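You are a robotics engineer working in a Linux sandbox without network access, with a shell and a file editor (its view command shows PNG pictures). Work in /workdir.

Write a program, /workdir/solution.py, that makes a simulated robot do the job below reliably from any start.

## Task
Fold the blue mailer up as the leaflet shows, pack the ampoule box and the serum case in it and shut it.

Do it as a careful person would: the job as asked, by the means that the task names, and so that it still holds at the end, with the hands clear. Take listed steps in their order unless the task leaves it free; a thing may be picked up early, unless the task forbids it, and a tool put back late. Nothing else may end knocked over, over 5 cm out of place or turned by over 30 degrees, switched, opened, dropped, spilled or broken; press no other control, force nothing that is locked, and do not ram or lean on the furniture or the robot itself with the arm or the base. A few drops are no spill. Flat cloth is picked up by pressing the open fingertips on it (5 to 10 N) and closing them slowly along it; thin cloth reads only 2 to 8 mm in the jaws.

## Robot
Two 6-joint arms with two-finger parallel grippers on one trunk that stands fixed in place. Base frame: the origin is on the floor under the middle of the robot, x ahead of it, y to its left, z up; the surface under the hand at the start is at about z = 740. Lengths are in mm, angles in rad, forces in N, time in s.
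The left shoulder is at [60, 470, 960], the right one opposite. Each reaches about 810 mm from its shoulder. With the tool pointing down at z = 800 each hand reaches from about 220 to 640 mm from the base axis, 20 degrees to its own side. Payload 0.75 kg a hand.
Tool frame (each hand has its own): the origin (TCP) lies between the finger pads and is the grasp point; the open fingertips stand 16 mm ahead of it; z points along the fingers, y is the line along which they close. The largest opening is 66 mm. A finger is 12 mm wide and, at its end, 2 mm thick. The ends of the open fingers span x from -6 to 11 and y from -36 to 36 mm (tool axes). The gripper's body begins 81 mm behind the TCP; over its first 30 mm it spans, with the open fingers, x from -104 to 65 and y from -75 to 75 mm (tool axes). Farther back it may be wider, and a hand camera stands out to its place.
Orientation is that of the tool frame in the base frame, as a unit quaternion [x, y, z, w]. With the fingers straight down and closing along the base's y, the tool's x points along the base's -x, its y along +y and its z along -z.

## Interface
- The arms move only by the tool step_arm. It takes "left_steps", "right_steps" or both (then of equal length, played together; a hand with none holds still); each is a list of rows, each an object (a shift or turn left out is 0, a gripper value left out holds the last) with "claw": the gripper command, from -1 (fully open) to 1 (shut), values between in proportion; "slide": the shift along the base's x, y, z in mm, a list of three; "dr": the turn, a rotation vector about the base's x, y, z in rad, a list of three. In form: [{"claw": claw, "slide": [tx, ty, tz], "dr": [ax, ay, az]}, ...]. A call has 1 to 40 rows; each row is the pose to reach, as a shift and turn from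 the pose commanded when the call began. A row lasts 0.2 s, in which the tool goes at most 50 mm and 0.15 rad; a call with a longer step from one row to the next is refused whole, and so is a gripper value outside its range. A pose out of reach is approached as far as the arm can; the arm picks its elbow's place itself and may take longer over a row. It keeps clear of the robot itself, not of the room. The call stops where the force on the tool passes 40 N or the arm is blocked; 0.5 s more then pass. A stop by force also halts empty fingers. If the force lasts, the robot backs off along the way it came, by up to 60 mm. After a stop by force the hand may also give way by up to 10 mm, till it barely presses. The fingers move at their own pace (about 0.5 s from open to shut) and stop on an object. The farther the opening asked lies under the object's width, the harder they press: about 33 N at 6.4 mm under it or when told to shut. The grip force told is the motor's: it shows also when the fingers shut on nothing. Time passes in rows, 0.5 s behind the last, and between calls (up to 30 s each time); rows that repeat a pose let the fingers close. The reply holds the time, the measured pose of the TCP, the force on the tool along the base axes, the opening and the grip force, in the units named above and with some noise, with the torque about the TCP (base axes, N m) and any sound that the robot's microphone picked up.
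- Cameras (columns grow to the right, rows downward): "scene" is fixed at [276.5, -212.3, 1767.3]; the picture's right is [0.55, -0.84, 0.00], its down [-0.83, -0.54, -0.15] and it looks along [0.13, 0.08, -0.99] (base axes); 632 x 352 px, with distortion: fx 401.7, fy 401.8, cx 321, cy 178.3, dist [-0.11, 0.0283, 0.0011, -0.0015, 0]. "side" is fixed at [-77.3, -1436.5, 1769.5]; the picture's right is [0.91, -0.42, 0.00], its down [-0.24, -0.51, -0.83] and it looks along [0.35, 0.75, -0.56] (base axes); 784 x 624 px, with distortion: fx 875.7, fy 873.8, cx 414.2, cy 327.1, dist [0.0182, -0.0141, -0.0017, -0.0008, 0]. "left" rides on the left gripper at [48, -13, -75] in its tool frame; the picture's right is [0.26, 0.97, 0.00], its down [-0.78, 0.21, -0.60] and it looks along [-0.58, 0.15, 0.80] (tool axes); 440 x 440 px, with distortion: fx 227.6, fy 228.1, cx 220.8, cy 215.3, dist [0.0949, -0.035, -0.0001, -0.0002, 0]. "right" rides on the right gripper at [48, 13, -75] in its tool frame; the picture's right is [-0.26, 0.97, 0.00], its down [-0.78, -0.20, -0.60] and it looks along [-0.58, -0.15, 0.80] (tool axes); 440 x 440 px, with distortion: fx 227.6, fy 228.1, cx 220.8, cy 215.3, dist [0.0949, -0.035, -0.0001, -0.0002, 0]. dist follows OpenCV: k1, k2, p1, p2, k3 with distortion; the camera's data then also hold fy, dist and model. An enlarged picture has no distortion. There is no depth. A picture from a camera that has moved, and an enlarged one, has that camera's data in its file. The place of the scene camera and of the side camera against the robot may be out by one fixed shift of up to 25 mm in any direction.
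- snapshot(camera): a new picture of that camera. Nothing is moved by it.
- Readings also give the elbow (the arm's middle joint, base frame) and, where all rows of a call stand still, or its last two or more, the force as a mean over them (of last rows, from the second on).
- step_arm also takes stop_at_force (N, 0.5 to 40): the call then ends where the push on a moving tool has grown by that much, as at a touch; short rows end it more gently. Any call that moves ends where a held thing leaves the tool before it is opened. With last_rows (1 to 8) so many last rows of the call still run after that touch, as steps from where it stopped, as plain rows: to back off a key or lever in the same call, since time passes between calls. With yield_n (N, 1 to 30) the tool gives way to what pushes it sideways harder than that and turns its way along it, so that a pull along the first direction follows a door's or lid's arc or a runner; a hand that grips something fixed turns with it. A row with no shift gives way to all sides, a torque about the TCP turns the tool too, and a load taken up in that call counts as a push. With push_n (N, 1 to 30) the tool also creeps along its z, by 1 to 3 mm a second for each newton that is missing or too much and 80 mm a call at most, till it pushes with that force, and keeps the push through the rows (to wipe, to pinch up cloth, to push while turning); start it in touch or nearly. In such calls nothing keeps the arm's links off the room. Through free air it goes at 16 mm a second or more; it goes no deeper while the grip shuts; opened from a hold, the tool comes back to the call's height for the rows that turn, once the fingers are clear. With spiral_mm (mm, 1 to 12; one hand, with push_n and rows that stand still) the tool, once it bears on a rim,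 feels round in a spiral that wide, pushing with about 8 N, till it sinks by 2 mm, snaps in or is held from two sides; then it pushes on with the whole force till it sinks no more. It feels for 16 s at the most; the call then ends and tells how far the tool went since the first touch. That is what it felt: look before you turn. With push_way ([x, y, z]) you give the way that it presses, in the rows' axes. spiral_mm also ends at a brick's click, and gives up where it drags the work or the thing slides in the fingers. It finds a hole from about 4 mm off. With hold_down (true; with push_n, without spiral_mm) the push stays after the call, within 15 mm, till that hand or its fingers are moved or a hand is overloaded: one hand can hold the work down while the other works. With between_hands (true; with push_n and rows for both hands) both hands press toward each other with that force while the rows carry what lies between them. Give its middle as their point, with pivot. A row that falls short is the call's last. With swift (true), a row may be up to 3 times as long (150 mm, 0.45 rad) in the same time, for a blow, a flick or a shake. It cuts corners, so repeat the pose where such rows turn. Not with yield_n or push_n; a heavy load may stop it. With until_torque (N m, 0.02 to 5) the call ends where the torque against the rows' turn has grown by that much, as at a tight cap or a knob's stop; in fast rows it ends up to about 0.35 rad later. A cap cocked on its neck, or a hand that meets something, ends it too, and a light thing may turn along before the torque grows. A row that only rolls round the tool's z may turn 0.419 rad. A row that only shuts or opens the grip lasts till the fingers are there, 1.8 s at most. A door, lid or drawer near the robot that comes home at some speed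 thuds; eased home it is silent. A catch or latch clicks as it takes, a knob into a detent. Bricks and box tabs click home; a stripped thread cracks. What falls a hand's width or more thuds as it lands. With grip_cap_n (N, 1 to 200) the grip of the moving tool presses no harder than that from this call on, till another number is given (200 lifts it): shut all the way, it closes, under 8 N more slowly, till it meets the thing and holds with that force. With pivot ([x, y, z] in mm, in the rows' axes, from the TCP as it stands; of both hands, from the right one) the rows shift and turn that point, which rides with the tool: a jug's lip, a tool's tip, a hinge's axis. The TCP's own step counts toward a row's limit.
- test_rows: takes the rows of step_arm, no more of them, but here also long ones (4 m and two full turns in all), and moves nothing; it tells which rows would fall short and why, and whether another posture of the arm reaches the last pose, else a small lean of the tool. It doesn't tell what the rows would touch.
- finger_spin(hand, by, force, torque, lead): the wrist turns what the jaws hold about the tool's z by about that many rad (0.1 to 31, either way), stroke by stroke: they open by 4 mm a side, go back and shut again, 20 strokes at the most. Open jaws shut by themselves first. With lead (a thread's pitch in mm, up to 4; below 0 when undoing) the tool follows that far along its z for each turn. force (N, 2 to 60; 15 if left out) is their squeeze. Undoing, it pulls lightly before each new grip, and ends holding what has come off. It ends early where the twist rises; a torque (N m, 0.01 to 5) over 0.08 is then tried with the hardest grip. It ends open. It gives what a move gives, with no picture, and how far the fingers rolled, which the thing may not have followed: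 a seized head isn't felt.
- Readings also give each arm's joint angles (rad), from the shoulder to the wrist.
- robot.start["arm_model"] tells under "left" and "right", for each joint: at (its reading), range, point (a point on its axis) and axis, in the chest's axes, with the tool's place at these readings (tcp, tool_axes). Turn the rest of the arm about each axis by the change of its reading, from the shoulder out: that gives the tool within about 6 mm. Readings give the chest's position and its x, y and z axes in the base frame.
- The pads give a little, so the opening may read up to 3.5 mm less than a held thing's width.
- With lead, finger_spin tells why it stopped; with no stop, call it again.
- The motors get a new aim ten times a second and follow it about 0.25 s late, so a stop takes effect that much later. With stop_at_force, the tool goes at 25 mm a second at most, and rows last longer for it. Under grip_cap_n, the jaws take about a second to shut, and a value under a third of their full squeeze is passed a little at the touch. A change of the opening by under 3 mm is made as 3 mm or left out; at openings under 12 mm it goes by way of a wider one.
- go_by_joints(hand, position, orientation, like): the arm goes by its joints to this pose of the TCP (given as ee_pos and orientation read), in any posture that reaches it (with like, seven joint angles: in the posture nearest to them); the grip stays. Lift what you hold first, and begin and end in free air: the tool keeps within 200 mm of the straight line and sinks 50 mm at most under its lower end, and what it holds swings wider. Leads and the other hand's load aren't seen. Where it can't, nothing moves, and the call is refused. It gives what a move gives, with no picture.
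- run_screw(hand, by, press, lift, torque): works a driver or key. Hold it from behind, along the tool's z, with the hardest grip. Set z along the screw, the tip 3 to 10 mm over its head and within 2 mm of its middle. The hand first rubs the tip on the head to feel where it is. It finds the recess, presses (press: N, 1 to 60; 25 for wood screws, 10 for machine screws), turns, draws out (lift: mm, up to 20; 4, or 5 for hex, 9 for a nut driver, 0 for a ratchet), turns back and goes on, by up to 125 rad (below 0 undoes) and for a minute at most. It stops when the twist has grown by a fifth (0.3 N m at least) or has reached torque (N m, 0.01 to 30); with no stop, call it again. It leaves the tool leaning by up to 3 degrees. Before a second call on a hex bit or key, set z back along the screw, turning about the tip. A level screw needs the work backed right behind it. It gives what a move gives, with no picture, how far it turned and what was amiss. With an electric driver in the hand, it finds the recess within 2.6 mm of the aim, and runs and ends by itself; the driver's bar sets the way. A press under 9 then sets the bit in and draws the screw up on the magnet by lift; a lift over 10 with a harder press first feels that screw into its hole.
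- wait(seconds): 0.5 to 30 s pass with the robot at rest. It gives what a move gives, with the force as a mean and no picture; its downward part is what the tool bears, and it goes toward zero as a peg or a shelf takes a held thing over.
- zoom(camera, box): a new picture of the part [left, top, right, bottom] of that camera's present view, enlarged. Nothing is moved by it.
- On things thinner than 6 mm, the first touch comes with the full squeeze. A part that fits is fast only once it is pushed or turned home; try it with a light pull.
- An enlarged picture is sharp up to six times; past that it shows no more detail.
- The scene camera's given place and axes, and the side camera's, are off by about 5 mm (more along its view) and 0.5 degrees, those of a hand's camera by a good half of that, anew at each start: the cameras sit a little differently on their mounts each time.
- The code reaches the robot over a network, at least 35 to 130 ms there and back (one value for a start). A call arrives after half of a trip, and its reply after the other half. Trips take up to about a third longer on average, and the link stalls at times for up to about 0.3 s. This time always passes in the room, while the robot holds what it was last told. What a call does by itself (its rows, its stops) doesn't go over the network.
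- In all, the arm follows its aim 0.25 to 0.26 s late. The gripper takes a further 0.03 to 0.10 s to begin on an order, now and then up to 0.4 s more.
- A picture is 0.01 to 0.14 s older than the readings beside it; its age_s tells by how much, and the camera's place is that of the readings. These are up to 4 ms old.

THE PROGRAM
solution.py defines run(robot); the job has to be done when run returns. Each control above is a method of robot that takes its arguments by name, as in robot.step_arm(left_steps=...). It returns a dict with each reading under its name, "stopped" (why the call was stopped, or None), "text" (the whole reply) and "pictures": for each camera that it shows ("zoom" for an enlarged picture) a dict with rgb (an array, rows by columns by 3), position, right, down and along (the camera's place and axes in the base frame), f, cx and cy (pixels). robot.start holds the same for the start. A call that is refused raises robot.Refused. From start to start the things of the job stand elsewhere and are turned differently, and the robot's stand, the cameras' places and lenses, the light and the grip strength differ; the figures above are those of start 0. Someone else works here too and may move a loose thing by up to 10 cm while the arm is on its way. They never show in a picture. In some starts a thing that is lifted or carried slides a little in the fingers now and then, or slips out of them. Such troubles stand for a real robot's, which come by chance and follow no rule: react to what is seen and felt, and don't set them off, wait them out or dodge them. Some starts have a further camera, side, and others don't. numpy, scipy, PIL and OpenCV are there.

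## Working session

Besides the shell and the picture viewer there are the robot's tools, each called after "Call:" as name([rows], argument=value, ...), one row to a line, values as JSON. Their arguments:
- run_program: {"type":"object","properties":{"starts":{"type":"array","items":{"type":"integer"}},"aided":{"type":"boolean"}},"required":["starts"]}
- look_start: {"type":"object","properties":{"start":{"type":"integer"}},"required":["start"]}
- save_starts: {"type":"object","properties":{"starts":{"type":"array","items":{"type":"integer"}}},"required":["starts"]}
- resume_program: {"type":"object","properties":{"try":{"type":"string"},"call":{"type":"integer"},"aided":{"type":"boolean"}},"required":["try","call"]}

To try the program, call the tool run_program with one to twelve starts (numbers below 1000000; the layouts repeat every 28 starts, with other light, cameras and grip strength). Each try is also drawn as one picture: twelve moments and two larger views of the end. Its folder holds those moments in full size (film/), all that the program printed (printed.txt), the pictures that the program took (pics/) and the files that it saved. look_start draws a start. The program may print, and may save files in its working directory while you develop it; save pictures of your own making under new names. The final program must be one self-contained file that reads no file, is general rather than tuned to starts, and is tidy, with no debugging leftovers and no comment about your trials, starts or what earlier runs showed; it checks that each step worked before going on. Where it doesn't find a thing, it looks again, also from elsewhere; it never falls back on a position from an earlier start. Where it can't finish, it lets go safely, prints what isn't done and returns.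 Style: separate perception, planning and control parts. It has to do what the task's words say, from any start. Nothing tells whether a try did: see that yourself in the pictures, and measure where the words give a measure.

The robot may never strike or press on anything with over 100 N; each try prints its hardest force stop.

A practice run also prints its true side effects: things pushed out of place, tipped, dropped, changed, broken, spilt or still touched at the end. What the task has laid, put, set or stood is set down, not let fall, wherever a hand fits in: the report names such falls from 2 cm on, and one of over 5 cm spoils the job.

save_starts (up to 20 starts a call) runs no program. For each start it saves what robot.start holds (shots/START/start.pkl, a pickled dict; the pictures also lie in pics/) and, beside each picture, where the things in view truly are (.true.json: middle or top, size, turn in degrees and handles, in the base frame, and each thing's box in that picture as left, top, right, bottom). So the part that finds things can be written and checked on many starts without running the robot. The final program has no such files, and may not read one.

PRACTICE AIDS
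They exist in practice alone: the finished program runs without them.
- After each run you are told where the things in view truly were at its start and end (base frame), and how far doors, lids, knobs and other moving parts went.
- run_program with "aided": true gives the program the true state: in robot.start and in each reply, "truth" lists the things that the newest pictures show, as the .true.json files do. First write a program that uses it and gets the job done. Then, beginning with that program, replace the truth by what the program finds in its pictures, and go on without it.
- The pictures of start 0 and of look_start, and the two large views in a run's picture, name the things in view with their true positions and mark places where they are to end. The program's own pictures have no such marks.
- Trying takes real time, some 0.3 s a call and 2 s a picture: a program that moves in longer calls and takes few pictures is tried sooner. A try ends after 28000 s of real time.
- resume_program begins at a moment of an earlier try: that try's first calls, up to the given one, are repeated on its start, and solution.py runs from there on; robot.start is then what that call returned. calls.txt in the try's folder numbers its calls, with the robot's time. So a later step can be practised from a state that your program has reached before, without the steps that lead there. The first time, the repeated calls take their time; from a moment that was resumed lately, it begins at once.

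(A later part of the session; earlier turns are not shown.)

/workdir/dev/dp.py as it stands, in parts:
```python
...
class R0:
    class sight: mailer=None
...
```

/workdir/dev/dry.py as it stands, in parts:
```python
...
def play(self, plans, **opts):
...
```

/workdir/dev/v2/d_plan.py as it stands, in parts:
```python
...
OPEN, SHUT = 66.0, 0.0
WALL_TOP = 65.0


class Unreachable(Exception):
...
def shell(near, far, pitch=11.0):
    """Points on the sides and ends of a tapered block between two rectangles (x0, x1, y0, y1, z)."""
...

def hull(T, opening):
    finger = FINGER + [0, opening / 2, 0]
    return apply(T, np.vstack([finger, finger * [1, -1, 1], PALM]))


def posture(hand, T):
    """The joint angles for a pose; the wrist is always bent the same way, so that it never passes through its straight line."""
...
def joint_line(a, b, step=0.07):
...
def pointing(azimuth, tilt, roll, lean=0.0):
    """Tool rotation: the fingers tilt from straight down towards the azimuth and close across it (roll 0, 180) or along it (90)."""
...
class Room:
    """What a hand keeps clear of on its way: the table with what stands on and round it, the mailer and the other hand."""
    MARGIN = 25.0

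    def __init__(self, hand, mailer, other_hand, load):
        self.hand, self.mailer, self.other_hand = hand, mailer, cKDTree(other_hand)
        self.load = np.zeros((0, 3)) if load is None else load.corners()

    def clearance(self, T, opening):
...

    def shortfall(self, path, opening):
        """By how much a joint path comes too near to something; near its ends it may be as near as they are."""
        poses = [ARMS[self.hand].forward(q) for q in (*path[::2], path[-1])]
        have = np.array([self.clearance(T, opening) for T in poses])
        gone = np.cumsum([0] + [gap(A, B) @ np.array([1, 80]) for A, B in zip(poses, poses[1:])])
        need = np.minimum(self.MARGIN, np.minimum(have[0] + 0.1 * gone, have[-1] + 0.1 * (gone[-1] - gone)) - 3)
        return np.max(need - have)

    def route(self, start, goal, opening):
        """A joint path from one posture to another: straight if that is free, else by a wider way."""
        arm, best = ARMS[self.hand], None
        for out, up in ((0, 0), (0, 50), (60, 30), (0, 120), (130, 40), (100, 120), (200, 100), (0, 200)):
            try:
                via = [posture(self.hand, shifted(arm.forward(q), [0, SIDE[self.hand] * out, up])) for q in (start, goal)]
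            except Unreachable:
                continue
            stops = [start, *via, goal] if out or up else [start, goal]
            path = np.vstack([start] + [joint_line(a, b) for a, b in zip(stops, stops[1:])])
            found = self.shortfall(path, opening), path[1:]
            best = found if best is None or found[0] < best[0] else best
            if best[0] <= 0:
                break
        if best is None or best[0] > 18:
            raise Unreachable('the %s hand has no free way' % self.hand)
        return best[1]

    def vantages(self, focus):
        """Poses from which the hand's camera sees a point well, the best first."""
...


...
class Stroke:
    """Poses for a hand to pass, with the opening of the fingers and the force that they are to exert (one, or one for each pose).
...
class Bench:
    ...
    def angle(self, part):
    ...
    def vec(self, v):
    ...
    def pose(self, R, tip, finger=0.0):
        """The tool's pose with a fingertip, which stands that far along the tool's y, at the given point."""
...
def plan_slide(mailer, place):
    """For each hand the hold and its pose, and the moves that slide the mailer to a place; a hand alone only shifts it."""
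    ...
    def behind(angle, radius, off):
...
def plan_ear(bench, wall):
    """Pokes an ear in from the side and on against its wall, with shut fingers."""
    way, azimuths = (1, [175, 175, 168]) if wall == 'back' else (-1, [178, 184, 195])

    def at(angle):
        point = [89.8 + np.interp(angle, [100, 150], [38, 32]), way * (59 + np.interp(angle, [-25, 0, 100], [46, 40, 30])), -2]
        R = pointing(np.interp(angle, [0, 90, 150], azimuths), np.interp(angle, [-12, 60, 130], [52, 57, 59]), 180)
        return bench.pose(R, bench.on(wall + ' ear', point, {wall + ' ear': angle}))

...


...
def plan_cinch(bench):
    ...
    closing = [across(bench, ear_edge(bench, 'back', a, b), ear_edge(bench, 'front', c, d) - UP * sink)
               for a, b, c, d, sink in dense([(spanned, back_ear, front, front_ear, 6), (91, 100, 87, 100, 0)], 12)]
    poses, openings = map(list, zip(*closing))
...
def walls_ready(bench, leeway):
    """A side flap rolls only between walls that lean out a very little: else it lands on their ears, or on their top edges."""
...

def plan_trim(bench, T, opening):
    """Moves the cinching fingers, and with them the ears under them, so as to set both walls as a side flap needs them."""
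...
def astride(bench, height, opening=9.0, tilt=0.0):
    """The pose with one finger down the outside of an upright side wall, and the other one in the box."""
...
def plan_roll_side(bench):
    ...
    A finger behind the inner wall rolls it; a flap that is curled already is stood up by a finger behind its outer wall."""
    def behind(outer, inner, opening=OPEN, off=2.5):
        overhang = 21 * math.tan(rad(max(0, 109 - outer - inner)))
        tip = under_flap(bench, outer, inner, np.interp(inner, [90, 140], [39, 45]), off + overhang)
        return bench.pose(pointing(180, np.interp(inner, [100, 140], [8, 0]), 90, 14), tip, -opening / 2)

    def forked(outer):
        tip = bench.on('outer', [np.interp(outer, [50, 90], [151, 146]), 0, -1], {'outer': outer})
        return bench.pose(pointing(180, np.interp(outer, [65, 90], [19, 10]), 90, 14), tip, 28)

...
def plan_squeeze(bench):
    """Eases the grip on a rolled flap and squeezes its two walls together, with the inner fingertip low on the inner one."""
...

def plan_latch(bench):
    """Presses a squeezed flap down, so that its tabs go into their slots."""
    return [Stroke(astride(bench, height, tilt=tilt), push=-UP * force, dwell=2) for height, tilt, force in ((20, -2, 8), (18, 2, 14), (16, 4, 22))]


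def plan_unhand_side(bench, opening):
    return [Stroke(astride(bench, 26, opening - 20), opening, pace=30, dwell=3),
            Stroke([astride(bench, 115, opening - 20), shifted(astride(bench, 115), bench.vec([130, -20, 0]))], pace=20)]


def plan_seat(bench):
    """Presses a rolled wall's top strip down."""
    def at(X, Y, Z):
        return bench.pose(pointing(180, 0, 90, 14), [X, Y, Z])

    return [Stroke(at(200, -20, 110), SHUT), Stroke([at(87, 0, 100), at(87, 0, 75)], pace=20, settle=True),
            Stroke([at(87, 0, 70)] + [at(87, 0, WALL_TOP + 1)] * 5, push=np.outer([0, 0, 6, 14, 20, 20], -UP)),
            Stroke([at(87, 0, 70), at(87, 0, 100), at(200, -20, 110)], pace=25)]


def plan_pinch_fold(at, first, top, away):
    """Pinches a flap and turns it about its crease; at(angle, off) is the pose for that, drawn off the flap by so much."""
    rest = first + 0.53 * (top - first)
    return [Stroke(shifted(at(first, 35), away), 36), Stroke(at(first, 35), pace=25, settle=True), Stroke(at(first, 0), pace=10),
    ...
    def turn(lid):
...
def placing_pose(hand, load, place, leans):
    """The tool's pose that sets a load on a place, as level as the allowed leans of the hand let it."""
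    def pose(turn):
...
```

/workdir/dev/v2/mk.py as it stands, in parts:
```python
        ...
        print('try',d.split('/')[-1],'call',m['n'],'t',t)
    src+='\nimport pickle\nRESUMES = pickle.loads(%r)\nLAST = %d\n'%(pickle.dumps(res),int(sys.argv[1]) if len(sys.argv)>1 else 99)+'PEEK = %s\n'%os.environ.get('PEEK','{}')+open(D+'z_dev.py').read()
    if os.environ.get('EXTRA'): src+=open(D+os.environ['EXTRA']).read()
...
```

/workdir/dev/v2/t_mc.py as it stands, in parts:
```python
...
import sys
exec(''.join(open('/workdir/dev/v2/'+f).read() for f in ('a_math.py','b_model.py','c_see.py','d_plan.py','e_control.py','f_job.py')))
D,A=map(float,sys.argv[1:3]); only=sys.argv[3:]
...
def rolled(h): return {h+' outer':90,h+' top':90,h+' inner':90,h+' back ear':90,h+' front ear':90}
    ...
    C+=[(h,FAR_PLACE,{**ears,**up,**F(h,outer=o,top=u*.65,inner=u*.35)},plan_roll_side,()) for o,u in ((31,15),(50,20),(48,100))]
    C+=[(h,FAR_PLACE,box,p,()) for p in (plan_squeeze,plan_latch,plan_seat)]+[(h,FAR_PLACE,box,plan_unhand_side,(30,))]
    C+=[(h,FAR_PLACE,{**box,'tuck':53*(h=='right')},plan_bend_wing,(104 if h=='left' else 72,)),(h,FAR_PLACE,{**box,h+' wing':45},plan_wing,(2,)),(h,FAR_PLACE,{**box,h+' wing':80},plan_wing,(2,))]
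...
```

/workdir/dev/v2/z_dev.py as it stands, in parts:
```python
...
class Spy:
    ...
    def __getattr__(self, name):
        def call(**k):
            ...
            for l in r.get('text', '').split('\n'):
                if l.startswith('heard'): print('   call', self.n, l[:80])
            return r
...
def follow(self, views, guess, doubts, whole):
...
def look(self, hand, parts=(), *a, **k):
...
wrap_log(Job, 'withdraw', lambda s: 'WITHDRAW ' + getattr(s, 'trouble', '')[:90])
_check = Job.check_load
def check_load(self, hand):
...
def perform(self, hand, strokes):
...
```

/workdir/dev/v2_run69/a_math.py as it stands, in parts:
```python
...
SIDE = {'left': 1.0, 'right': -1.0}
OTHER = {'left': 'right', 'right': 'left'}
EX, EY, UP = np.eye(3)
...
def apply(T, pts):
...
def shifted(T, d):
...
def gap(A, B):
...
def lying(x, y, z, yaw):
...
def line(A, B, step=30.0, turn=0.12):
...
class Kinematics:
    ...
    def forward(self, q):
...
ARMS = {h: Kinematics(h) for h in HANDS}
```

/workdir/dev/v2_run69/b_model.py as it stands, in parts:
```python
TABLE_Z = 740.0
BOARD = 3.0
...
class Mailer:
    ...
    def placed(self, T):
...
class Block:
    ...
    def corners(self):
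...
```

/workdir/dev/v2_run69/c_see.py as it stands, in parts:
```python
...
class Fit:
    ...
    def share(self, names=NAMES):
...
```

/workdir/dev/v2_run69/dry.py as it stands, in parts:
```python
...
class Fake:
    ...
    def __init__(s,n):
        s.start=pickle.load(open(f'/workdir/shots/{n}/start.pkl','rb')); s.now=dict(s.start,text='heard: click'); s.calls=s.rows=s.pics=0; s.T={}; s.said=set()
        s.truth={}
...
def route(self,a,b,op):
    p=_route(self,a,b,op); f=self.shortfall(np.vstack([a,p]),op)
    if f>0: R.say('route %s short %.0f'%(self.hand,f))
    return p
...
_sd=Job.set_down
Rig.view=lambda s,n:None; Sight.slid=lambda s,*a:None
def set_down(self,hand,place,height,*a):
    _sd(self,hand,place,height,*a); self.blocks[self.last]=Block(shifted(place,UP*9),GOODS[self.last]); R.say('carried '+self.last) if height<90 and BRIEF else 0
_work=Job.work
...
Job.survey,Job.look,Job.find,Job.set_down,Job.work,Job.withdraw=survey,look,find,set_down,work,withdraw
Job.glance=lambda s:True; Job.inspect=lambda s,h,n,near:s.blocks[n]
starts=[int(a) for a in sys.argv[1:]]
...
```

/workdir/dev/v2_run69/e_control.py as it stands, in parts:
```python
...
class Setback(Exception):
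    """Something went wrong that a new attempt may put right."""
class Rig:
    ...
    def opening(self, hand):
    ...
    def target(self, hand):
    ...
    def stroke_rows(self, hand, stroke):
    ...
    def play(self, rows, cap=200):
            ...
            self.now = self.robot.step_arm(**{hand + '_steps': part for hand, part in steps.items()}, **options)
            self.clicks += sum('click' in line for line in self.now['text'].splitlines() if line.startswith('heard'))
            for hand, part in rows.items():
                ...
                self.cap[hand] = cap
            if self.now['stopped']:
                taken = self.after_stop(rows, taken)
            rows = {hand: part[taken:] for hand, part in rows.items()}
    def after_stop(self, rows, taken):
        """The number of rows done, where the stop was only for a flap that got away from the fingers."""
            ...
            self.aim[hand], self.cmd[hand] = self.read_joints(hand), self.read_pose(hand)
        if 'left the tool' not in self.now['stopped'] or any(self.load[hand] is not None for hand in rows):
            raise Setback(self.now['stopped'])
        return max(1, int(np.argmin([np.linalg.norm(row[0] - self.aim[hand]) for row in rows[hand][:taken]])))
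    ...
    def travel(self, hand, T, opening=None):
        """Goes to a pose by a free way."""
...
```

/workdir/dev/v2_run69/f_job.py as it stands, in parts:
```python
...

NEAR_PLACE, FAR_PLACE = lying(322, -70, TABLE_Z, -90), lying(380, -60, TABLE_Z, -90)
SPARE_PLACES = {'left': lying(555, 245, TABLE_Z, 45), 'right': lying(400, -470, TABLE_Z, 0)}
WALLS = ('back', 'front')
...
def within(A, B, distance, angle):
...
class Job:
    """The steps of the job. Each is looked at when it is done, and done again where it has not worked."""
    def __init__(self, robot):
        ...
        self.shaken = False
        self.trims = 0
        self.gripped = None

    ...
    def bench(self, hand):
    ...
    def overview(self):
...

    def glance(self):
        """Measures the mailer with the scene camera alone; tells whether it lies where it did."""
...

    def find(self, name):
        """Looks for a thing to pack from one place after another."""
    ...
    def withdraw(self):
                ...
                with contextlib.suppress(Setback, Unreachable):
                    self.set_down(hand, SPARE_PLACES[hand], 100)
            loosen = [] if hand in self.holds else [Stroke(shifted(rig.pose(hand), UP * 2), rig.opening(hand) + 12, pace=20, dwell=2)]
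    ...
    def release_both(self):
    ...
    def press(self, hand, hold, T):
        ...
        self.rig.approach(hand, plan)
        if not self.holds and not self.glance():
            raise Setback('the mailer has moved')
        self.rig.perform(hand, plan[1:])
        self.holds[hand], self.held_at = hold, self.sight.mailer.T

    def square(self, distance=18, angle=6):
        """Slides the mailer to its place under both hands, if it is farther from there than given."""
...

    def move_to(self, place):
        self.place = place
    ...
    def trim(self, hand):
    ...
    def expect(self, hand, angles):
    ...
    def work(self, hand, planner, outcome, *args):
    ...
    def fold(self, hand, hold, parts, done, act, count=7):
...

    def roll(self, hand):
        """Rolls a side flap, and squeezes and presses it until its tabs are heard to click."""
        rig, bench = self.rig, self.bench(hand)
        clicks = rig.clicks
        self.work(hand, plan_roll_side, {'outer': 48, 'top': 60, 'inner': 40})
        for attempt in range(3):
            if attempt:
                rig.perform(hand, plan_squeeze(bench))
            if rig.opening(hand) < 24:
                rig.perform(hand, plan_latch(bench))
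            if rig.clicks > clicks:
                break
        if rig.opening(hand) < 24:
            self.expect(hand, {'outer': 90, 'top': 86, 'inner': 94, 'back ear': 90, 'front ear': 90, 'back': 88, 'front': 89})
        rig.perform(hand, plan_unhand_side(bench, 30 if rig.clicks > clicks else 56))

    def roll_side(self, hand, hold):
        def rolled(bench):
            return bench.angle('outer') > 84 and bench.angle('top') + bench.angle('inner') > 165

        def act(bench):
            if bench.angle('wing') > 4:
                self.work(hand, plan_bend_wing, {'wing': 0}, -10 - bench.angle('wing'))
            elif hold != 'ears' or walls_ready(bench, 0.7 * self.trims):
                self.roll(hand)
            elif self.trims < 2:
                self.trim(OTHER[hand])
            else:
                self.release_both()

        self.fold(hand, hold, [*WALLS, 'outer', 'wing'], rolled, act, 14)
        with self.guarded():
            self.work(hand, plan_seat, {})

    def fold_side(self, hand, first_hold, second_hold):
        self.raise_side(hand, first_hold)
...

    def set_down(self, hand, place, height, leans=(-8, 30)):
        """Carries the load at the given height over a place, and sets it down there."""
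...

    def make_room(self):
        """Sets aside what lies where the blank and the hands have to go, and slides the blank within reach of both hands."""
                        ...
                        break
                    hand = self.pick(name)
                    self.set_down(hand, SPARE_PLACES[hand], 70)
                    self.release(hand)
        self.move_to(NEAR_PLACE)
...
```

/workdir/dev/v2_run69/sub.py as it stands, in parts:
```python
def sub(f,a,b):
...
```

```bash
cd /workdir/dev/v2; cat > /tmp/e.py <<'EOF'
from sub import *
# control: a pose that the arm did not reach
sub('e_control.py', """            if self.now['stopped']:
                taken = self.after_stop(rows, taken)""", """            if self.now['stopped'] or 'out of reach' in self.now['text']:
                taken = self.after_stop(rows, taken)""")
sub('e_control.py', """        if 'left the tool' not in self.now['stopped'] or any(self.load[hand] is not None for hand in rows):
            raise Setback(self.now['stopped'])""", """        reason = self.now['stopped'] or 'a pose is out of reach'
        if 'left the tool' not in reason or any(self.load[hand] is not None for hand in rows):
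            raise Setback(reason)""")
sub('e_control.py', "sum('click' in line for line in", "sum(line.count('click') for line in")
sub('z_dev.py', "if l.startswith('heard'): print('   call', self.n, l[:80])", "if l.startswith('heard') or 'out of reach' in l: print('   call', self.n, l[:150])")
# routes
sub('d_plan.py', "self.load = np.zeros((0, 3)) if load is None else load.corners()", "self.load = np.zeros((0, 3)) if load is None else apply(load.T, BRICK * load.size)")
sub('d_plan.py', "\n\n\ndef hull(", "\nBRICK = shell((-0.5, 0.5, -0.5, 0.5, -0.5), (-0.5, 0.5, -0.5, 0.5, 0.5), 0.2)\n\n\ndef hull(")
between('d_plan.py', "    def shortfall(self", "    def vantages(", '''    def shortfall(self, path, opening):
        """By what share of its margin a joint path comes too near to something; near its ends it may be as near as they are."""
        poses = [ARMS[self.hand].forward(q) for q in path]
        have = np.array([self.clearance(T, opening) for T in poses])
        gone = np.cumsum([0] + [gap(A, B) @ np.array([1, 80]) for A, B in zip(poses, poses[1:])])
        need = np.minimum(self.MARGIN, np.minimum(have[0] + 0.1 * gone, have[-1] + 0.1 * (gone[-1] - gone)) - 3)
        return np.max((need - have) / np.maximum(need, 8))

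    def route(self, start, goal, opening):
        """A joint path from one posture to another: straight if that is free, else by a wider way."""
        arm, best = ARMS[self.hand], None
        for (out, up), ends in [((0, 0), []), *itertools.product(self.DETOURS, ([start, goal], [goal], [start]))]:
            try:
                stops = [start, *(posture(self.hand, shifted(arm.forward(q), [0, SIDE[self.hand] * out, up])) for q in ends), goal]
            except Unreachable:
                continue
            path = np.vstack([start] + [joint_line(a, b) for a, b in zip(stops, stops[1:])])
            found = self.shortfall(path, opening), path[1:]
            best = found if best is None or found[0] < best[0] else best
            if best[0] <= 0:
                break
        if best[0] > 0.7:
            raise Unreachable('the %s hand has no free way' % self.hand)
        return best[1]

''')
sub('d_plan.py', "    MARGIN = 25.0\n", "    MARGIN = 25.0\n    DETOURS = ((0, 50), (60, 30), (0, 120), (130, 40), (100, 120), (200, 20), (200, 100), (0, 200))\n")
# cinch
sub('d_plan.py', "(91, 100, 87, 100, 0)], 12)]", "(np.interp(spanned, [72, 88], [87, 91]), 100, 88, 100, 0)], 12)]")
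# roll start
sub('d_plan.py', "return bench.pose(pointing(180, np.interp(inner, [100, 140], [8, 0]), 90, 14), tip, -opening / 2)",
    "return bench.pose(pointing(azimuth(outer), np.interp(inner, [100, 140], [8, 0]), 90, np.interp(outer, [30, 70], [4, 14])), tip, -opening / 2)")
sub('d_plan.py', "return bench.pose(pointing(180, np.interp(outer, [65, 90], [19, 10]), 90, 14), tip, 28)",
    "return bench.pose(pointing(azimuth(outer), np.interp(outer, [65, 90], [19, 10]), 90, np.interp(outer, [30, 70], [4, 14])), tip, 28)")
sub('d_plan.py', "    def behind(outer, inner, opening=OPEN, off=2.5):", "    def azimuth(outer):\n        return np.interp(outer, [30, 70], [180 + TW, 180])\n\n    def behind(outer, inner, opening=OPEN, off=2.5):")
sub('d_plan.py', "WALL_TOP = 65.0\n", "WALL_TOP = 65.0\nimport os; TW = float(os.environ.get('TW', 0)); EA = eval(os.environ.get('EA', '178, 180, 52'))\n")
sub('d_plan.py', "(-1, [178, 184, 195])", "(-1, [EA[0], 184, 195])")
sub('d_plan.py', "np.interp(angle, [-12, 60, 130], [52, 57, 59]), 180)", "np.interp(angle, [-12, 60, 130], [EA[2], 57, 59]), np.interp(angle, [0, 60], [EA[1], 180]))")
EOF
PYTHONPATH=. python3 /tmp/e.py
for t in 10 -10; do echo TW $t; TW=$t python3 t_mc.py 12 4 roll_side; done
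for e in 178,195,52 178,165,52 186,180,52 186,165,52 186,195,52 182,165,46; do echo EA $e; EA=$e python3 t_mc.py 12 4 plan_ear | grep "front.*50"; done
```

```text
TW 10
right plan_roll_side () {'back': 88, 'right outer': 31} limit -0.06->-0.09 (stroke 1 at 0,12,4; 16 of 16)
right plan_roll_side () {'back': 88, 'right outer': 50} limit 0.22->0.07 (stroke 0 at 0,-12,4; 4 of 16)
right plan_roll_side () {'back': 88, 'right outer': 48} limit 0.11->-0.04 (stroke 2 at 0,-12,4; 8 of 16)
TW -10
EA 178,195,52
left plan_ear ('front',) {'back': 50} fixt 14.10->-5.96 (stroke 1 at -8,8,4; 7 of 16)
right plan_ear ('front',) {'back': 50} fixt 14.10->-5.96 (stroke 1 at -8,8,-4; 7 of 16)
EA 178,165,52
left plan_ear ('front',) {'back': 50} limit 0.04->-0.07 (stroke 1 at -8,8,4; 11 of 16); fixt 13.42->-7.86 (stroke 1 at -12,0,4; 7 of 16)
right plan_ear ('front',) {'back': 50} limit -0.08->-0.09 (stroke 2 at -8,-8,-4; 16 of 16); fixt 13.42->-7.86 (stroke 1 at -12,0,-4; 7 of 16)
EA 186,180,52
left plan_ear ('front',) {'back': 50} fixt 27.49->3.14 (stroke 0 at -12,0,4; 3 of 16)
right plan_ear ('front',) {'back': 50} fixt 27.49->3.14 (stroke 0 at -12,0,-4; 3 of 16)
EA 186,165,52
left plan_ear ('front',) {'back': 50} limit 0.16->0.05 (stroke 1 at -8,8,4; 5 of 16); fixt 24.27->1.50 (stroke 1 at -12,0,4; 3 of 16)
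right plan_ear ('front',) {'back': 50} limit -0.06->-0.09 (stroke 2 at -12,0,-4; 16 of 16); fixt 24.27->1.50 (stroke 1 at -12,0,-4; 3 of 16)
EA 186,195,52
left plan_ear ('front',) {'back': 50} fixt 26.16->0.04 (stroke 1 at -12,0,4; 3 of 16)
left plan_ear ('front',) {'back': 66} fixt 34.50->8.36 (stroke 1 at -12,0,4; 1 of 16)
right plan_ear ('front',) {'back': 50} fixt 26.16->0.04 (stroke 1 at -12,0,-4; 3 of 16)
right plan_ear ('front',) {'back': 66} fixt 34.50->8.36 (stroke 1 at -12,0,-4; 1 of 16)
EA 182,165,46
left plan_ear ('front',) {'back': 50} fixt 18.61->-2.31 (stroke 1 at -12,0,4; 5 of 16)
right plan_ear ('front',) {'back': 50} limit 0.03->-0.07 (stroke 1 at -8,-8,-4; 12 of 16); fixt 18.61->-2.31 (stroke 1 at -12,0,-4; 5 of 16)
```

```bash
cd /workdir/dev/v2; cat > /tmp/e.py <<'EOF'
from sub import *
sub('d_plan.py', "import os; TW = float(os.environ.get('TW', 0)); EA = eval(os.environ.get('EA', '178, 180, 52'))\n", "")
sub('d_plan.py', "way, azimuths = (1, [175, 175, 168]) if wall == 'back' else (-1, [EA[0], 184, 195])", "way, azimuths = (1, [175, 175, 175, 168]) if wall == 'back' else (-1, [190, 181, 184, 195])")
sub('d_plan.py', "R = pointing(np.interp(angle, [0, 90, 150], azimuths), np.interp(angle, [-12, 60, 130], [EA[2], 57, 59]), np.interp(angle, [0, 60], [EA[1], 180]))",
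    "R = pointing(np.interp(angle, [-25, 0, 90, 150], azimuths), np.interp(angle, [-12, 60, 130], [52, 57, 59]), 180)")
sub('d_plan.py', "    def azimuth(outer):\n        return np.interp(outer, [30, 70], [180 + TW, 180])\n", "    def turn(outer, tilt):\n        return pointing(np.interp(outer, [30, 70], [170, 180]), tilt, 90, np.interp(outer, [30, 70], [4, 14]))\n")
sub('d_plan.py', "pointing(azimuth(outer), np.interp(inner, [100, 140], [8, 0]), 90, np.interp(outer, [30, 70], [4, 14]))", "turn(outer, np.interp(inner, [100, 140], [8, 0]))")
sub('d_plan.py', "pointing(azimuth(outer), np.interp(outer, [65, 90], [19, 10]), 90, np.interp(outer, [30, 70], [4, 14]))", "turn(outer, np.interp(outer, [65, 90], [19, 10]))")
between('d_plan.py', "def plan_latch(bench):", "def plan_pinch_fold", '''def plan_latch(bench):
    """Presses a squeezed flap down, so that its tabs go into their slots, and eases off."""
    return [Stroke(astride(bench, height, tilt=tilt), push=-UP * force, dwell=2) for height, tilt, force in ((20, -2, 8), (18, 2, 14), (16, 4, 22), (21, 2, 3))]


def plan_unhand_side(bench, opening):
    return [Stroke(astride(bench, 26, opening - 20), opening, pace=30, dwell=3),
            Stroke([astride(bench, 115, opening - 20), shifted(astride(bench, 115), bench.vec([130, -20, 0]))], pace=20)]


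def plan_seat(bench, attempt):
    """Presses a rolled wall's top strip down over the inner wall: first in the middle, then harder over each tab."""
    along, force = ((0, 22), (-24, 26), (24, 26), (0, 29))[attempt % 4]

    def at(Z, X=86.5, Y=along):
        return bench.pose(pointing(180, 0, 90, 14), [X, Y, Z])

    return [Stroke(at(110, 200, -20), SHUT), Stroke([at(105, 130, -10), at(88)], pace=20, settle=True), Stroke(at(76), pace=6, settle=True),
            Stroke([at(70)] + [at(WALL_TOP + 1)] * 6, push=np.outer([0, 0, 0.3, 0.6, 0.8, 1, 1], -UP * force), dwell=1),
            Stroke([at(70), at(100), at(110, 200, -20)], pace=25)]


''')
# job
between('f_job.py', "    def roll(self, hand):", "    def fold_side(", '''    def roll(self, hand):
        """Rolls a side flap, and squeezes it and presses it down if its two walls have come between the fingers."""
        rig, bench = self.rig, self.bench(hand)
        rig.clicks = self.seatings = 0
        self.work(hand, plan_roll_side, {'outer': 48, 'top': 60, 'inner': 40})
        if rig.opening(hand) > 24:
            rig.perform(hand, plan_squeeze(bench))
        caught = rig.opening(hand) < 24
        if caught:
            self.expect(hand, {'outer': 90, 'top': 86, 'inner': 94, 'back ear': 90, 'front ear': 90, 'back': 88, 'front': 89})
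            rig.perform(hand, plan_latch(bench))
        rig.perform(hand, plan_unhand_side(bench, 30 if caught else 56))

    def roll_side(self, hand, hold):
        """Works on a raised side flap until it is rolled and pressed down, and both its tabs have been heard to click."""
        def done(bench):
            return rolled(bench) and self.seatings >= (1 if self.rig.clicks >= 2 else 4)

        def act(bench):
            if rolled(bench):
                self.seatings += 1
                self.work(hand, plan_seat, {}, self.seatings - 1)
            elif bench.angle('wing') > 4:
                self.work(hand, plan_bend_wing, {'wing': 0}, -10 - bench.angle('wing'))
            elif hold != 'ears' or walls_ready(bench, 0.6 * self.trims):
                self.roll(hand)
            elif self.trims < 3:
                self.trim(OTHER[hand])
            else:
                self.release_both()

        self.rig.clicks = self.seatings = 0
        self.fold(hand, hold, [*WALLS, 'outer', 'wing'], done, act, 22)

''')
sub('d_plan.py', "def plan_trim(", '''def rolled(bench):
    return bench.angle('outer') > 84 and bench.angle('top') + bench.angle('inner') > 165


def plan_trim(''')
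sub('f_job.py', "        self.trims = 0\n", "        self.trims = self.seatings = 0\n")
between('f_job.py', "    def square(self", "    def move_to(", '''    def square(self, distance=13, angle=4.5):
        """Slides the mailer to its place under both hands, if it is farther from there than given; after a setback, less is allowed."""
        if self.shaken:
            self.look('right')
            self.shaken, distance, angle = False, 8, 3
        for _ in range(4):
            if within(self.sight.mailer.T, self.place, distance, angle):
                return
            grips, moves = plan_slide(self.sight.mailer, self.place)
            if not grips or len(grips) == 1 and within(self.sight.mailer.T, self.place, distance, 180):
                return
            self.release_both()
            for hand, (hold, T) in grips.items():
                self.press(hand, hold, T)
            self.rig.play({hand: self.rig.stroke_rows(hand, Stroke([move @ T for move in moves], push=-UP * 12)) for hand, (_, T) in grips.items()})
            self.sight.mailer = self.sight.mailer.placed(moves[-1] @ self.sight.mailer.T)
            self.release_both()
            self.look('right')

''')
between('f_job.py', "    def set_down(self", "    def make_room(", '''    def over(self, hand, place, height):
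        """The tool's pose with its load at that height over a place; in the box the hand has to lean away from the lid."""
        self.check_load(hand)
        leans = (8, 24) if within(place, self.sight.mailer.T, 60, 181) else (-8, 30)
        return shifted(placing_pose(hand, self.rig.load[hand], place, leans), UP * height)

    def carry(self, hand, place, height):
        rig = self.rig
        rise = self.over(hand, place, height)[2, 3] - rig.target(hand)[2, 3]
        rig.perform(hand, [Stroke(shifted(rig.target(hand), UP * rise), pace=15)])
        rig.travel(hand, self.over(hand, place, height))
        rig.perform(hand, [Stroke(self.over(hand, place, height - 15), pace=10, settle=True)])

    def set_down(self, hand, place):
        rig = self.rig
        rig.perform(hand, [Stroke(self.over(hand, place, 28), pace=12)])
        T = self.over(hand, place, 0)
        rig.perform(hand, [Stroke(shifted(T, UP * 10), pace=8), Stroke(T, pace=4)])
        rig.load[hand] = None
        rig.perform(hand, [Stroke(T, rig.opening(hand) + 7, dwell=3), Stroke(shifted(T, UP * 40), pace=10), Stroke(shifted(T, UP * 100), pace=25)])

    def set_aside(self, hand, height):
        self.carry(hand, SPARE_PLACES[hand], height)
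        self.set_down(hand, SPARE_PLACES[hand])

''')
sub('f_job.py', "self.set_down(hand, SPARE_PLACES[hand], 100)", "self.set_aside(hand, 100)")
sub('f_job.py', "self.set_down(hand, SPARE_PLACES[hand], 70)", "self.set_aside(hand, 70)")
sub('f_job.py', """                hand = self.pick(name)
                self.set_down(hand, self.sight.mailer.T @ lying(X, 4, BOARD, 90), 100, (8, 24))
""", """                hand, place = self.pick(name), self.sight.mailer.T @ lying(X, 4, BOARD, 90)
                self.carry(hand, place, 100)
                self.make_sure_unmoved()
                self.set_down(hand, place)
""")
sub('f_job.py', """        if not self.holds and not self.glance():
            raise Setback('the mailer has moved')
""", """        if not self.holds:
            self.make_sure_unmoved()
""")
between('f_job.py', "    def glance(self):", "    def find(self", '''    def make_sure_unmoved(self):
        """Checks with the scene camera alone that the mailer lies where it did."""
        fit = self.sight.follow([self.overview()], self.sight.mailer, [], self.whole_table)
        if fit.share() < 0.55:
            raise Setback('the mailer is not clearly seen')
        if not within(fit.mailer.T, self.sight.mailer.T, 7, 3):
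            self.sight.mailer = fit.mailer
            raise Setback('the mailer has moved')

''')
sub('f_job.py', "lying(380, -60, TABLE_Z, -90)", "lying(382, -58, TABLE_Z, -90)")
sub('dry.py', "def set_down(self,hand,place,height,*a):\n    _sd(self,hand,place,height,*a);", "def set_down(self,hand,place):\n    _sd(self,hand,place); height=0;")
sub('dry.py', "Job.glance=lambda s:True", "Job.make_sure_unmoved=lambda s:None")
sub('dry.py', "text='heard: click'", "text='heard: click, click'")
sub('dry.py', "'route %s short %.0f'", "'route %s short %.2f'")
sub('t_mc.py', "(plan_squeeze,plan_latch,plan_seat)]", "(plan_squeeze,plan_latch)]+[(h,FAR_PLACE,box,plan_seat,(k,)) for k in range(3)]")
sub('z_dev.py', "_check = Job.check_load", """_unmoved = Job.make_sure_unmoved
def unmoved(self):
    try: _unmoved(self)
    finally:
        if self.sight.last[0].share() < 0.72: print(' %d glance sh %.2f' % (SPY.n, self.sight.last[0].share()))
Job.make_sure_unmoved = unmoved
_check = Job.check_load""")
EOF
PYTHONPATH=. python3 /tmp/e.py; python3 t_mc.py 13 4.5 & python3 dry.py 3 2>&1 | cut -c1-150; wait
```

```text
left plan_pry ('inner',) {} fixt 32.50->5.06 (stroke 2 at -13,0,4; 3 of 16)
left plan_ear ('front',) {'back': 50} fixt 34.33->5.62 (stroke 0 at -13,0,4; 3 of 16)
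left plan_bend_wing (-25,) {'back': 88, 'left outer': 90, 'left wing': 15} reach 20.40->-1.00 (stroke 4 at 13,0,-4; 5 of 16)
right plan_pry ('inner',) {} limit 0.22->0.08 (stroke 5 at 0,-13,4; 2 of 16); fixt 32.50->5.06 (stroke 2 at -13,0,-4; 3 of 16)
right plan_ear ('front',) {'back': 50} fixt 34.33->5.62 (stroke 0 at -13,0,-4; 3 of 16)
right plan_pry ('front',) {'back': 30} limit 0.22->0.10 (stroke 5 at -13,0,-4; 1 of 16); fixt 11.52->0.39 (stroke 2 at -13,0,-4; 8 of 16)
right plan_front () {'back': 30} fixt 14.34->-1.54 (stroke 2 at -13,0,-4; 6 of 16)
right <lambda> () {'back': 88, 'right outer': 90} limit 0.27->0.08 (stroke 5 at -13,0,-4; 2 of 16)
right <lambda> () {'back': 88, 'right outer': 90, 'lid': 50} limit 0.27->0.08 (stroke 5 at -13,0,-4; 2 of 16)
left <lambda> ('floor front',) {} fixt 20.71->7.12 (stroke 2 at -13,0,4; 1 of 16)
left <lambda> ('floor middle',) {} limit 0.17->0.09 (stroke 2 at 9,-9,4; 2 of 16); reach 20.86->6.56 (stroke 0 at 9,-9,4; 2 of 16)
start 3
   fold_front: ['right'] ['stand 9.52']
   fold_front: ['right'] ['hands 26.11']
   fold_front: ['right'] ['hands 27.78']
   fold_front: ['right'] ['hands 29.64']
   fold_front: ['right'] ['hands 29.84']
   fold_side/raise_side: ['right'] ['hands 17.68']
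   fold_side/raise_side: ['right'] ['hands 20.65']
   fold_side/roll_side/hold/cinch: ['left'] ['hands 26.46']
   fold_side/roll_side/hold/cinch: ['left'] ['hands 27.50']
   fold_side/roll_side/hold/cinch: ['left'] ['hands 29.37']
   pack_ampoules/pack/carry/travel: route left short 0.55
   pack_ampoules/release/travel: route left short 0.07
   pack_serum/pack/carry/travel: route right short 0.53
   fold_lid_flaps/fold_wing/hold/release_both/release/travel: route right short 0.05
The mailer is folded, packed and shut.
  calls 395 rows 4347 pics 102 cpu 14
```

```bash
cd /workdir/dev/v2; sed -e "s|    if f>0: R.say|    if f>0.3:\n        M=inv(self.mailer.T)\n        for q in np.vstack([a,p]): T=ARMS[self.hand].forward(q); print(apply(M,T[:3,3]),'%.1f'%self.clearance(T,op),'hand %.1f load %.1f'%(self.mailer.distance(hull(T,op)).min(),self.mailer.distance(apply(T,self.load)).min()))\n    if f>0: R.say|" dry.py > /tmp/dry2.py; python3 /tmp/dry2.py 3 2>&1 | grep -v "hands" | cut -c1-100 | head -32
```

```text
start 3
   fold_front: ['right'] ['stand 9.52']
[-298.5  168.5  121.4] 33.0 hand 84.3 load 148.6
[-323.   172.9  152.4] 44.0 hand 115.6 load 170.3
[-348.   174.4  182.8] 68.3 hand 150.1 load 202.5
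[-373.3  172.9  212.5] 77.2 hand 186.0 load 230.5
[-398.5  168.5  241.4] 88.8 hand 222.0 load 256.2
[-367.3  159.8  241.4] 96.2 hand 200.3 load 224.3
[-336.6  149.   241.4] 105.9 hand 182.2 load 192.9
[-306.6  136.3  241.4] 118.0 hand 167.0 load 162.3
[-277.5  121.7  241.4] 132.3 hand 151.4 load 133.5
[-249.4  105.3  241.4] 107.9 hand 127.5 load 107.9
[-222.3   87.   241.4] 88.5 hand 102.0 load 88.5
[-196.4   67.1  241.4] 77.4 hand 80.8 load 77.4
[-171.8   45.5  241.4] 67.3 hand 67.3 load 70.0
[-148.7   22.3  241.4] 50.6 hand 54.3 load 50.6
[-127.    -2.3  241.4] 29.0 hand 61.0 load 29.0
[-110.6    0.3  226.8] 12.4 hand 52.0 load 12.4
[-94.9   2.  211.3] 8.4 hand 48.3 load 8.4
[-79.7   2.8 194.9] 7.0 hand 45.8 load 7.0
[-65.3   2.8 177.6] 6.4 hand 34.1 load 6.4
[-51.6   1.9 159.6] 6.6 hand 21.3 load 6.6
[-38.9   0.2 140.8] 7.7 hand 19.4 load 7.7
[-27.   -2.3 121.4] 9.5 hand 21.3 load 9.5
   pack_ampoules/pack/carry/travel: route left short 0.55
   pack_ampoules/release/travel: route left short 0.07
[451.3  36.9 121.4] 78.0 hand 291.1 load 264.8
[467.5  42.1 140. ] 96.4 hand 310.2 load 280.7
[484.1  45.3 159.2] 115.5 hand 330.6 load 297.3
[501.1  46.4 179.1] 135.3 hand 352.0 load 319.8
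[518.1  45.4 199.5] 155.7 hand 374.1 load 349.5
[534.9  42.2 220.3] 176.7 hand 396.8 load 367.5
```

```bash
cd /workdir/dev/v2; cat > /tmp/e.py <<'EOF'
from sub import *
sub('f_job.py', "        rig.travel(hand, self.over(hand, place, height))\n        rig.perform(hand, [Stroke(self.over(hand, place, height - 15), pace=10, settle=True)])",
 "        rig.travel(hand, shifted(self.over(hand, place, height), -EX * 28))\n        rig.perform(hand, [Stroke(self.over(hand, place, height - 15), pace=10, settle=True)])")
sub('f_job.py', "    def carry(self, hand, place, height):\n", '    def carry(self, hand, place, height):\n        """Brings the load over a place, from the robot\'s side."""\n')
EOF
PYTHONPATH=. python3 /tmp/e.py; python3 dry.py 3 0 1 2 4 5 6 7 8 9 10 11 12 13 2>&1 | grep -v "hands" | grep -v -E "^Stopped|^The mailer|calls|carried" | cut -c1-120 | tr '\n' ' ' | sed 's/start/\nstart/g'; echo; ./mk.py
```

```text
start 3    fold_front: ['right'] ['stand 9.52']    pack_ampoules/release/travel: route left short 0.07    fold_lid_flaps/fold_wing/hold/release_both/release/travel: route right short 0.05 
start 0 
start 1 
start 2 
start 4 
start 5 
start 6 
start 7 
start 8 
start 9 
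start 10 
start 11    make_room/pick: ['left'] ['stand 8.74']    make_room/pick: ['left'] ['stand 4.03']    make_room/set_aside/carry: ['left'] ['stand 9.97'] 
start 12 
start 13 
ok
```

Call:
run_program(starts=[28,29,30,31,32,33,34,35,38,39,40,41], aided=true)

```text
start 28: the program ran to its end; ended at 1516 s after 695 calls; force stops 0; side effects: none; picture: runs/073_start28/film.png
truly, at the start (base frame, mm): blue mailer middle [371.0, -151.0, 741.0], turned -114.0 degrees; ampoule box middle [436.0, 139.0, 749.0], turned 101.0 degrees; blue mailer inside top [374.0, -153.0, 743.0], turned -114.0 degrees; serum case middle [310.0, -441.0, 749.0], turned 141.0 degrees; blue mailer left front ear middle [336.0, -9.0, 741.0], turned to -0.0 degrees (shut 90.0, open 0.0); blue mailer front wall middle [289.0, -115.0, 741.0], turned to 0.0 degrees (shut 90.0, open 0.0); blue mailer left outer wall middle [420.0, -37.0, 741.0], turned to -0.0 degrees (shut 90.0, open 0.0); blue mailer left wall top middle [434.0, -6.0, 741.0], turned to 0.0 degrees (shut 90.0, open 0.0); blue mailer left inner wall middle [447.0, 24.0, 741.0], turned to 0.0 degrees (shut 90.0, open 0.0); blue mailer right front ear middle [243.0, -222.0, 741.0], turned to -0.0 degrees (shut 90.0, open 0.0); blue mailer left back ear middle [498.0, -80.0, 741.0], turned to 0.0 degrees (shut 90.0, open 0.0); blue mailer right inner wall middle [294.0, -326.0, 741.0], turned to 0.0 degrees (shut 90.0, open 0.0); blue mailer right back ear middle [405.0, -293.0, 741.0], turned to 0.0 degrees (shut 90.0, open 0.0); blue mailer back wall middle [453.0, -187.0, 741.0], turned to -0.0 degrees (shut 90.0, open 0.0); blue mailer right lid wing middle [492.0, -318.0, 741.0], turned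 to 0.0 degrees (shut 90.0, open 0.0); blue mailer right wall top middle [307.0, -296.0, 741.0], turned to 0.0 degrees (shut 90.0, open 0.0)
truly, at the end (base frame, mm): blue mailer middle [388.0, -67.0, 742.0], turned -86.0 degrees; ampoule box middle [391.0, -21.0, 752.0], turned -179.0 degrees; blue mailer inside top [392.0, -67.0, 743.0], turned -86.0 degrees; serum case middle [393.0, -91.0, 752.0], turned 4.0 degrees; scrap tray middle [360.0, 410.0, 755.0], turned -90.0 degrees; element middle [310.0, 555.0, 762.0], turned -90.0 degrees; clogged element middle [460.0, 560.0, 762.0], turned -90.0 degrees; blue mailer right wall top middle [394.0, -157.0, 802.0], turned to 93.2 degrees (shut 90.0, open 0.0); blue mailer right front ear middle [361.0, -159.0, 771.0], turned to 89.5 degrees (shut 90.0, open 0.0); blue mailer right outer wall middle [394.0, -160.0, 772.0], turned to 89.6 degrees (shut 90.0, open 0.0); blue mailer right lid wing middle [394.0, -148.0, 778.0], turned to 90.7 degrees (shut 90.0, open 0.0); blue mailer right inner wall middle [394.0, -153.0, 772.0], turned to 86.1 degrees (shut 90.0, open 0.0); blue mailer right back ear middle [426.0, -155.0, 770.0], turned to 89.5 degrees (shut 90.0, open 0.0); blue mailer lid middle [388.0, -67.0, 800.0], turned to 91.3 degrees (shut 90.0, open 0.0); blue mailer front wall middle [329.0, -71.0, 772.0], turned to 89.4 degrees (shut 90.0, open 0.0); blue mailer tuck flap middle [332.0, -71.0, 771.0], turned to 88.3 degrees (shut 90.0, open 0.0)
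truly, parts that move: blue mailer left front ear turns from 90 (shut) to 0 (open) degrees: -0 at the start, -0.4 to 148.4 on the way, 89.5 at the end; blue mailer front wall turns from 90 (shut) to 0 (open) degrees: 0 at the start, 0 to 133.3 on the way, 89.4 at the end; blue mailer left outer wall turns from 90 (shut) to 0 (open) degrees: -0 at the start, -2.2 to 90.4 on the way, 89.5 at the end; blue mailer left wall top turns from 90 (shut) to 0 (open) degrees: 0 at the start, 0 to 99.5 on the way, 94.9 at the end; blue mailer left inner wall turns from 90 (shut) to 0 (open) degrees: 0 at the start, 0 to 109 on the way, 84.4 at the end; blue mailer right front ear turns from 90 (shut) to 0 (open) degrees: -0 at the start, -0 to 141.5 on the way, 89.5 at the end; blue mailer left back ear turns from 90 (shut) to 0 (open) degrees: 0 at the start, -0.9 to 152.8 on the way, 89.5 at the end; blue mailer right inner wall turns from 90 (shut) to 0 (open) degrees: 0 at the start, 0 to 109.6 on the way, 86.1 at the end
 692 look r v2 sh 0.89 0.78~0.7 0.74~0.5 at 386 -65 -86 err -1.9 1.6 -0.3 lid=88/91 tuck=87/88
The mailer is folded, packed and shut.
 692 WITHDRAW it did not come out right
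end call 695 t 1516 cpu 147

start 29: the program ran to its end; ended at 1656 s after 742 calls; force stops 0; side effects: none; picture: runs/073_start29/film.png
truly, at the start (base frame, mm): blue mailer middle [380.0, -159.0, 741.0], turned -94.0 degrees; ampoule box middle [359.0, 198.0, 749.0], turned 43.0 degrees; blue mailer inside top [384.0, -160.0, 743.0], turned -94.0 degrees; serum case middle [412.0, -496.0, 749.0], turned 93.0 degrees; blue mailer left front ear middle [299.0, -38.0, 741.0], turned to -0.0 degrees (shut 90.0, open 0.0); blue mailer left outer wall middle [388.0, -36.0, 741.0], turned to -0.0 degrees (shut 90.0, open 0.0); blue mailer left wall top middle [390.0, -2.0, 741.0], turned to 0.0 degrees (shut 90.0, open 0.0); blue mailer left inner wall middle [392.0, 31.0, 741.0], turned to 0.0 degrees (shut 90.0, open 0.0); blue mailer front wall middle [291.0, -154.0, 741.0], turned to 0.0 degrees (shut 90.0, open 0.0); blue mailer left back ear middle [475.0, -49.0, 741.0], turned to 0.0 degrees (shut 90.0, open 0.0); blue mailer right inner wall middle [367.0, -350.0, 741.0], turned to 0.0 degrees (shut 90.0, open 0.0); blue mailer right wall top middle [369.0, -317.0, 741.0], turned to 0.0 degrees (shut 90.0, open 0.0); blue mailer right outer wall middle [372.0, -283.0, 741.0], turned to -0.0 degrees (shut 90.0, open 0.0); blue mailer right back ear middle [460.0, -281.0, 741.0], turned to 0.0 degrees (shut 90.0, open 0.0); blue mailer right front ear middle [284.0, -269.0, 741.0], turned to -0.0 degrees (shut 90.0, open 0.0); blue mailer back wall middle [469.0, -165.0, 741.0], turned to -0.0 degrees (shut 90.0, open 0.0)
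truly, at the end (base frame, mm): blue mailer middle [377.0, -54.0, 742.0], turned -90.0 degrees; ampoule box middle [382.0, -15.0, 752.0], turned -3.0 degrees; blue mailer inside top [381.0, -54.0, 743.0], turned -90.0 degrees; serum case middle [383.0, -85.0, 752.0], turned -179.0 degrees; scrap tray middle [360.0, 410.0, 755.0], turned -90.0 degrees; element middle [310.0, 555.0, 762.0], turned -90.0 degrees; clogged element middle [460.0, 560.0, 762.0], turned -90.0 degrees; blue mailer right wall top middle [377.0, -144.0, 802.0], turned to 94.4 degrees (shut 90.0, open 0.0); blue mailer right outer wall middle [377.0, -148.0, 772.0], turned to 89.6 degrees (shut 90.0, open 0.0); blue mailer right front ear middle [344.0, -144.0, 771.0], turned to 89.5 degrees (shut 90.0, open 0.0); blue mailer right inner wall middle [377.0, -140.0, 772.0], turned to 84.9 degrees (shut 90.0, open 0.0); blue mailer right lid wing middle [377.0, -136.0, 778.0], turned to 90.6 degrees (shut 90.0, open 0.0); blue mailer right back ear middle [409.0, -144.0, 770.0], turned to 89.5 degrees (shut 90.0, open 0.0); blue mailer lid middle [377.0, -54.0, 800.0], turned to 91.3 degrees (shut 90.0, open 0.0); blue mailer left wall top middle [377.0, 36.0, 802.0], turned to 94.9 degrees (shut 90.0, open 0.0)
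truly, parts that move: blue mailer left front ear turns from 90 (shut) to 0 (open) degrees: -0 at the start, -0.4 to 149.7 on the way, 89.5 at the end; blue mailer left outer wall turns from 90 (shut) to 0 (open) degrees: -0 at the start, -1.8 to 90.4 on the way, 89.6 at the end; blue mailer left wall top turns from 90 (shut) to 0 (open) degrees: 0 at the start, -0.4 to 99.4 on the way, 94.9 at the end; blue mailer left inner wall turns from 90 (shut) to 0 (open) degrees: 0 at the start, 0 to 107.4 on the way, 84.5 at the end; blue mailer front wall turns from 90 (shut) to 0 (open) degrees: 0 at the start, 0 to 133.7 on the way, 89.3 at the end; blue mailer left back ear turns from 90 (shut) to 0 (open) degrees: 0 at the start, -1.1 to 150.5 on the way, 89.5 at the end; blue mailer right inner wall turns from 90 (shut) to 0 (open) degrees: 0 at the start, 0 to 110 on the way, 84.9 at the end; blue mailer right wall top turns from 90 (shut) to 0 (open) degrees: 0 at the start, 0 to 98.9 on the way, 94.4 at the end
Stopped while shutting the lid: it did not come out right.
Not done: shutting the lid.
 739 WITHDRAW it did not come out right
end call 742 t 1656 cpu 141

start 30: the program ran to its end; ended at 1588 s after 737 calls; force stops 0; side effects: none; picture: runs/073_start30/film.png
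truly, at the start (base frame, mm): blue mailer middle [336.0, -222.0, 741.0], turned -57.0 degrees; ampoule box middle [390.0, 78.0, 749.0], turned -21.0 degrees; blue mailer inside top [339.0, -220.0, 743.0], turned -57.0 degrees; serum case middle [243.0, -462.0, 749.0], turned 47.0 degrees; blue mailer left wall top middle [251.0, -89.0, 741.0], turned to 0.0 degrees (shut 90.0, open 0.0); blue mailer left inner wall middle [233.0, -61.0, 741.0], turned to 0.0 degrees (shut 90.0, open 0.0); blue mailer left outer wall middle [269.0, -118.0, 741.0], turned to -0.0 degrees (shut 90.0, open 0.0); blue mailer left back ear middle [348.0, -77.0, 741.0], turned to 0.0 degrees (shut 90.0, open 0.0); blue mailer left front ear middle [199.0, -172.0, 741.0], turned to -0.0 degrees (shut 90.0, open 0.0); blue mailer left lid wing middle [430.0, -38.0, 741.0], turned to 0.0 degrees (shut 90.0, open 0.0); blue mailer back wall middle [411.0, -174.0, 741.0], turned to -0.0 degrees (shut 90.0, open 0.0); blue mailer lid middle [485.0, -127.0, 741.0], turned to -0.0 degrees (shut 90.0, open 0.0); blue mailer front wall middle [261.0, -270.0, 741.0], turned to 0.0 degrees (shut 90.0, open 0.0); blue mailer right front ear middle [324.0, -368.0, 741.0], turned to -0.0 degrees (shut 90.0, open 0.0); blue mailer right wall top middle [421.0, -355.0, 741.0], turned to 0.0 degrees (shut 90.0, open 0.0); blue mailer right inner wall middle [439.0, -383.0, 741.0], turned to 0.0 degrees (shut 90.0, open 0.0)
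truly, at the end (base frame, mm): blue mailer middle [379.0, -47.0, 741.0], turned -94.0 degrees; ampoule box middle [389.0, -9.0, 752.0], turned -8.0 degrees; blue mailer inside top [383.0, -47.0, 743.0], turned -94.0 degrees; serum case middle [379.0, -74.0, 752.0], turned 176.0 degrees; element middle [260.0, 505.0, 762.0], turned -90.0 degrees; scrap tray middle [310.0, 360.0, 755.0], turned -90.0 degrees; clogged element middle [410.0, 510.0, 762.0], turned -90.0 degrees; blue mailer right wall top middle [372.0, -137.0, 803.0], turned to 90.1 degrees (shut 90.0, open 0.0); blue mailer right outer wall middle [372.0, -140.0, 772.0], turned to 89.5 degrees (shut 90.0, open 0.0); blue mailer right front ear middle [339.0, -135.0, 771.0], turned to 89.5 degrees (shut 90.0, open 0.0); blue mailer right inner wall middle [372.0, -133.0, 772.0], turned to 89.2 degrees (shut 90.0, open 0.0); blue mailer right back ear middle [404.0, -139.0, 770.0], turned to 89.5 degrees (shut 90.0, open 0.0); blue mailer right lid wing middle [373.0, -124.0, 778.0], turned to 102.1 degrees (shut 90.0, open 0.0); demister leaflet middle [659.0, 580.0, 873.0], turned -90.0 degrees; blue mailer left wall top middle [385.0, 43.0, 802.0], turned to 94.8 degrees (shut 90.0, open 0.0); filter dome middle [450.0, 800.0, 790.0], turned -90.0 degrees
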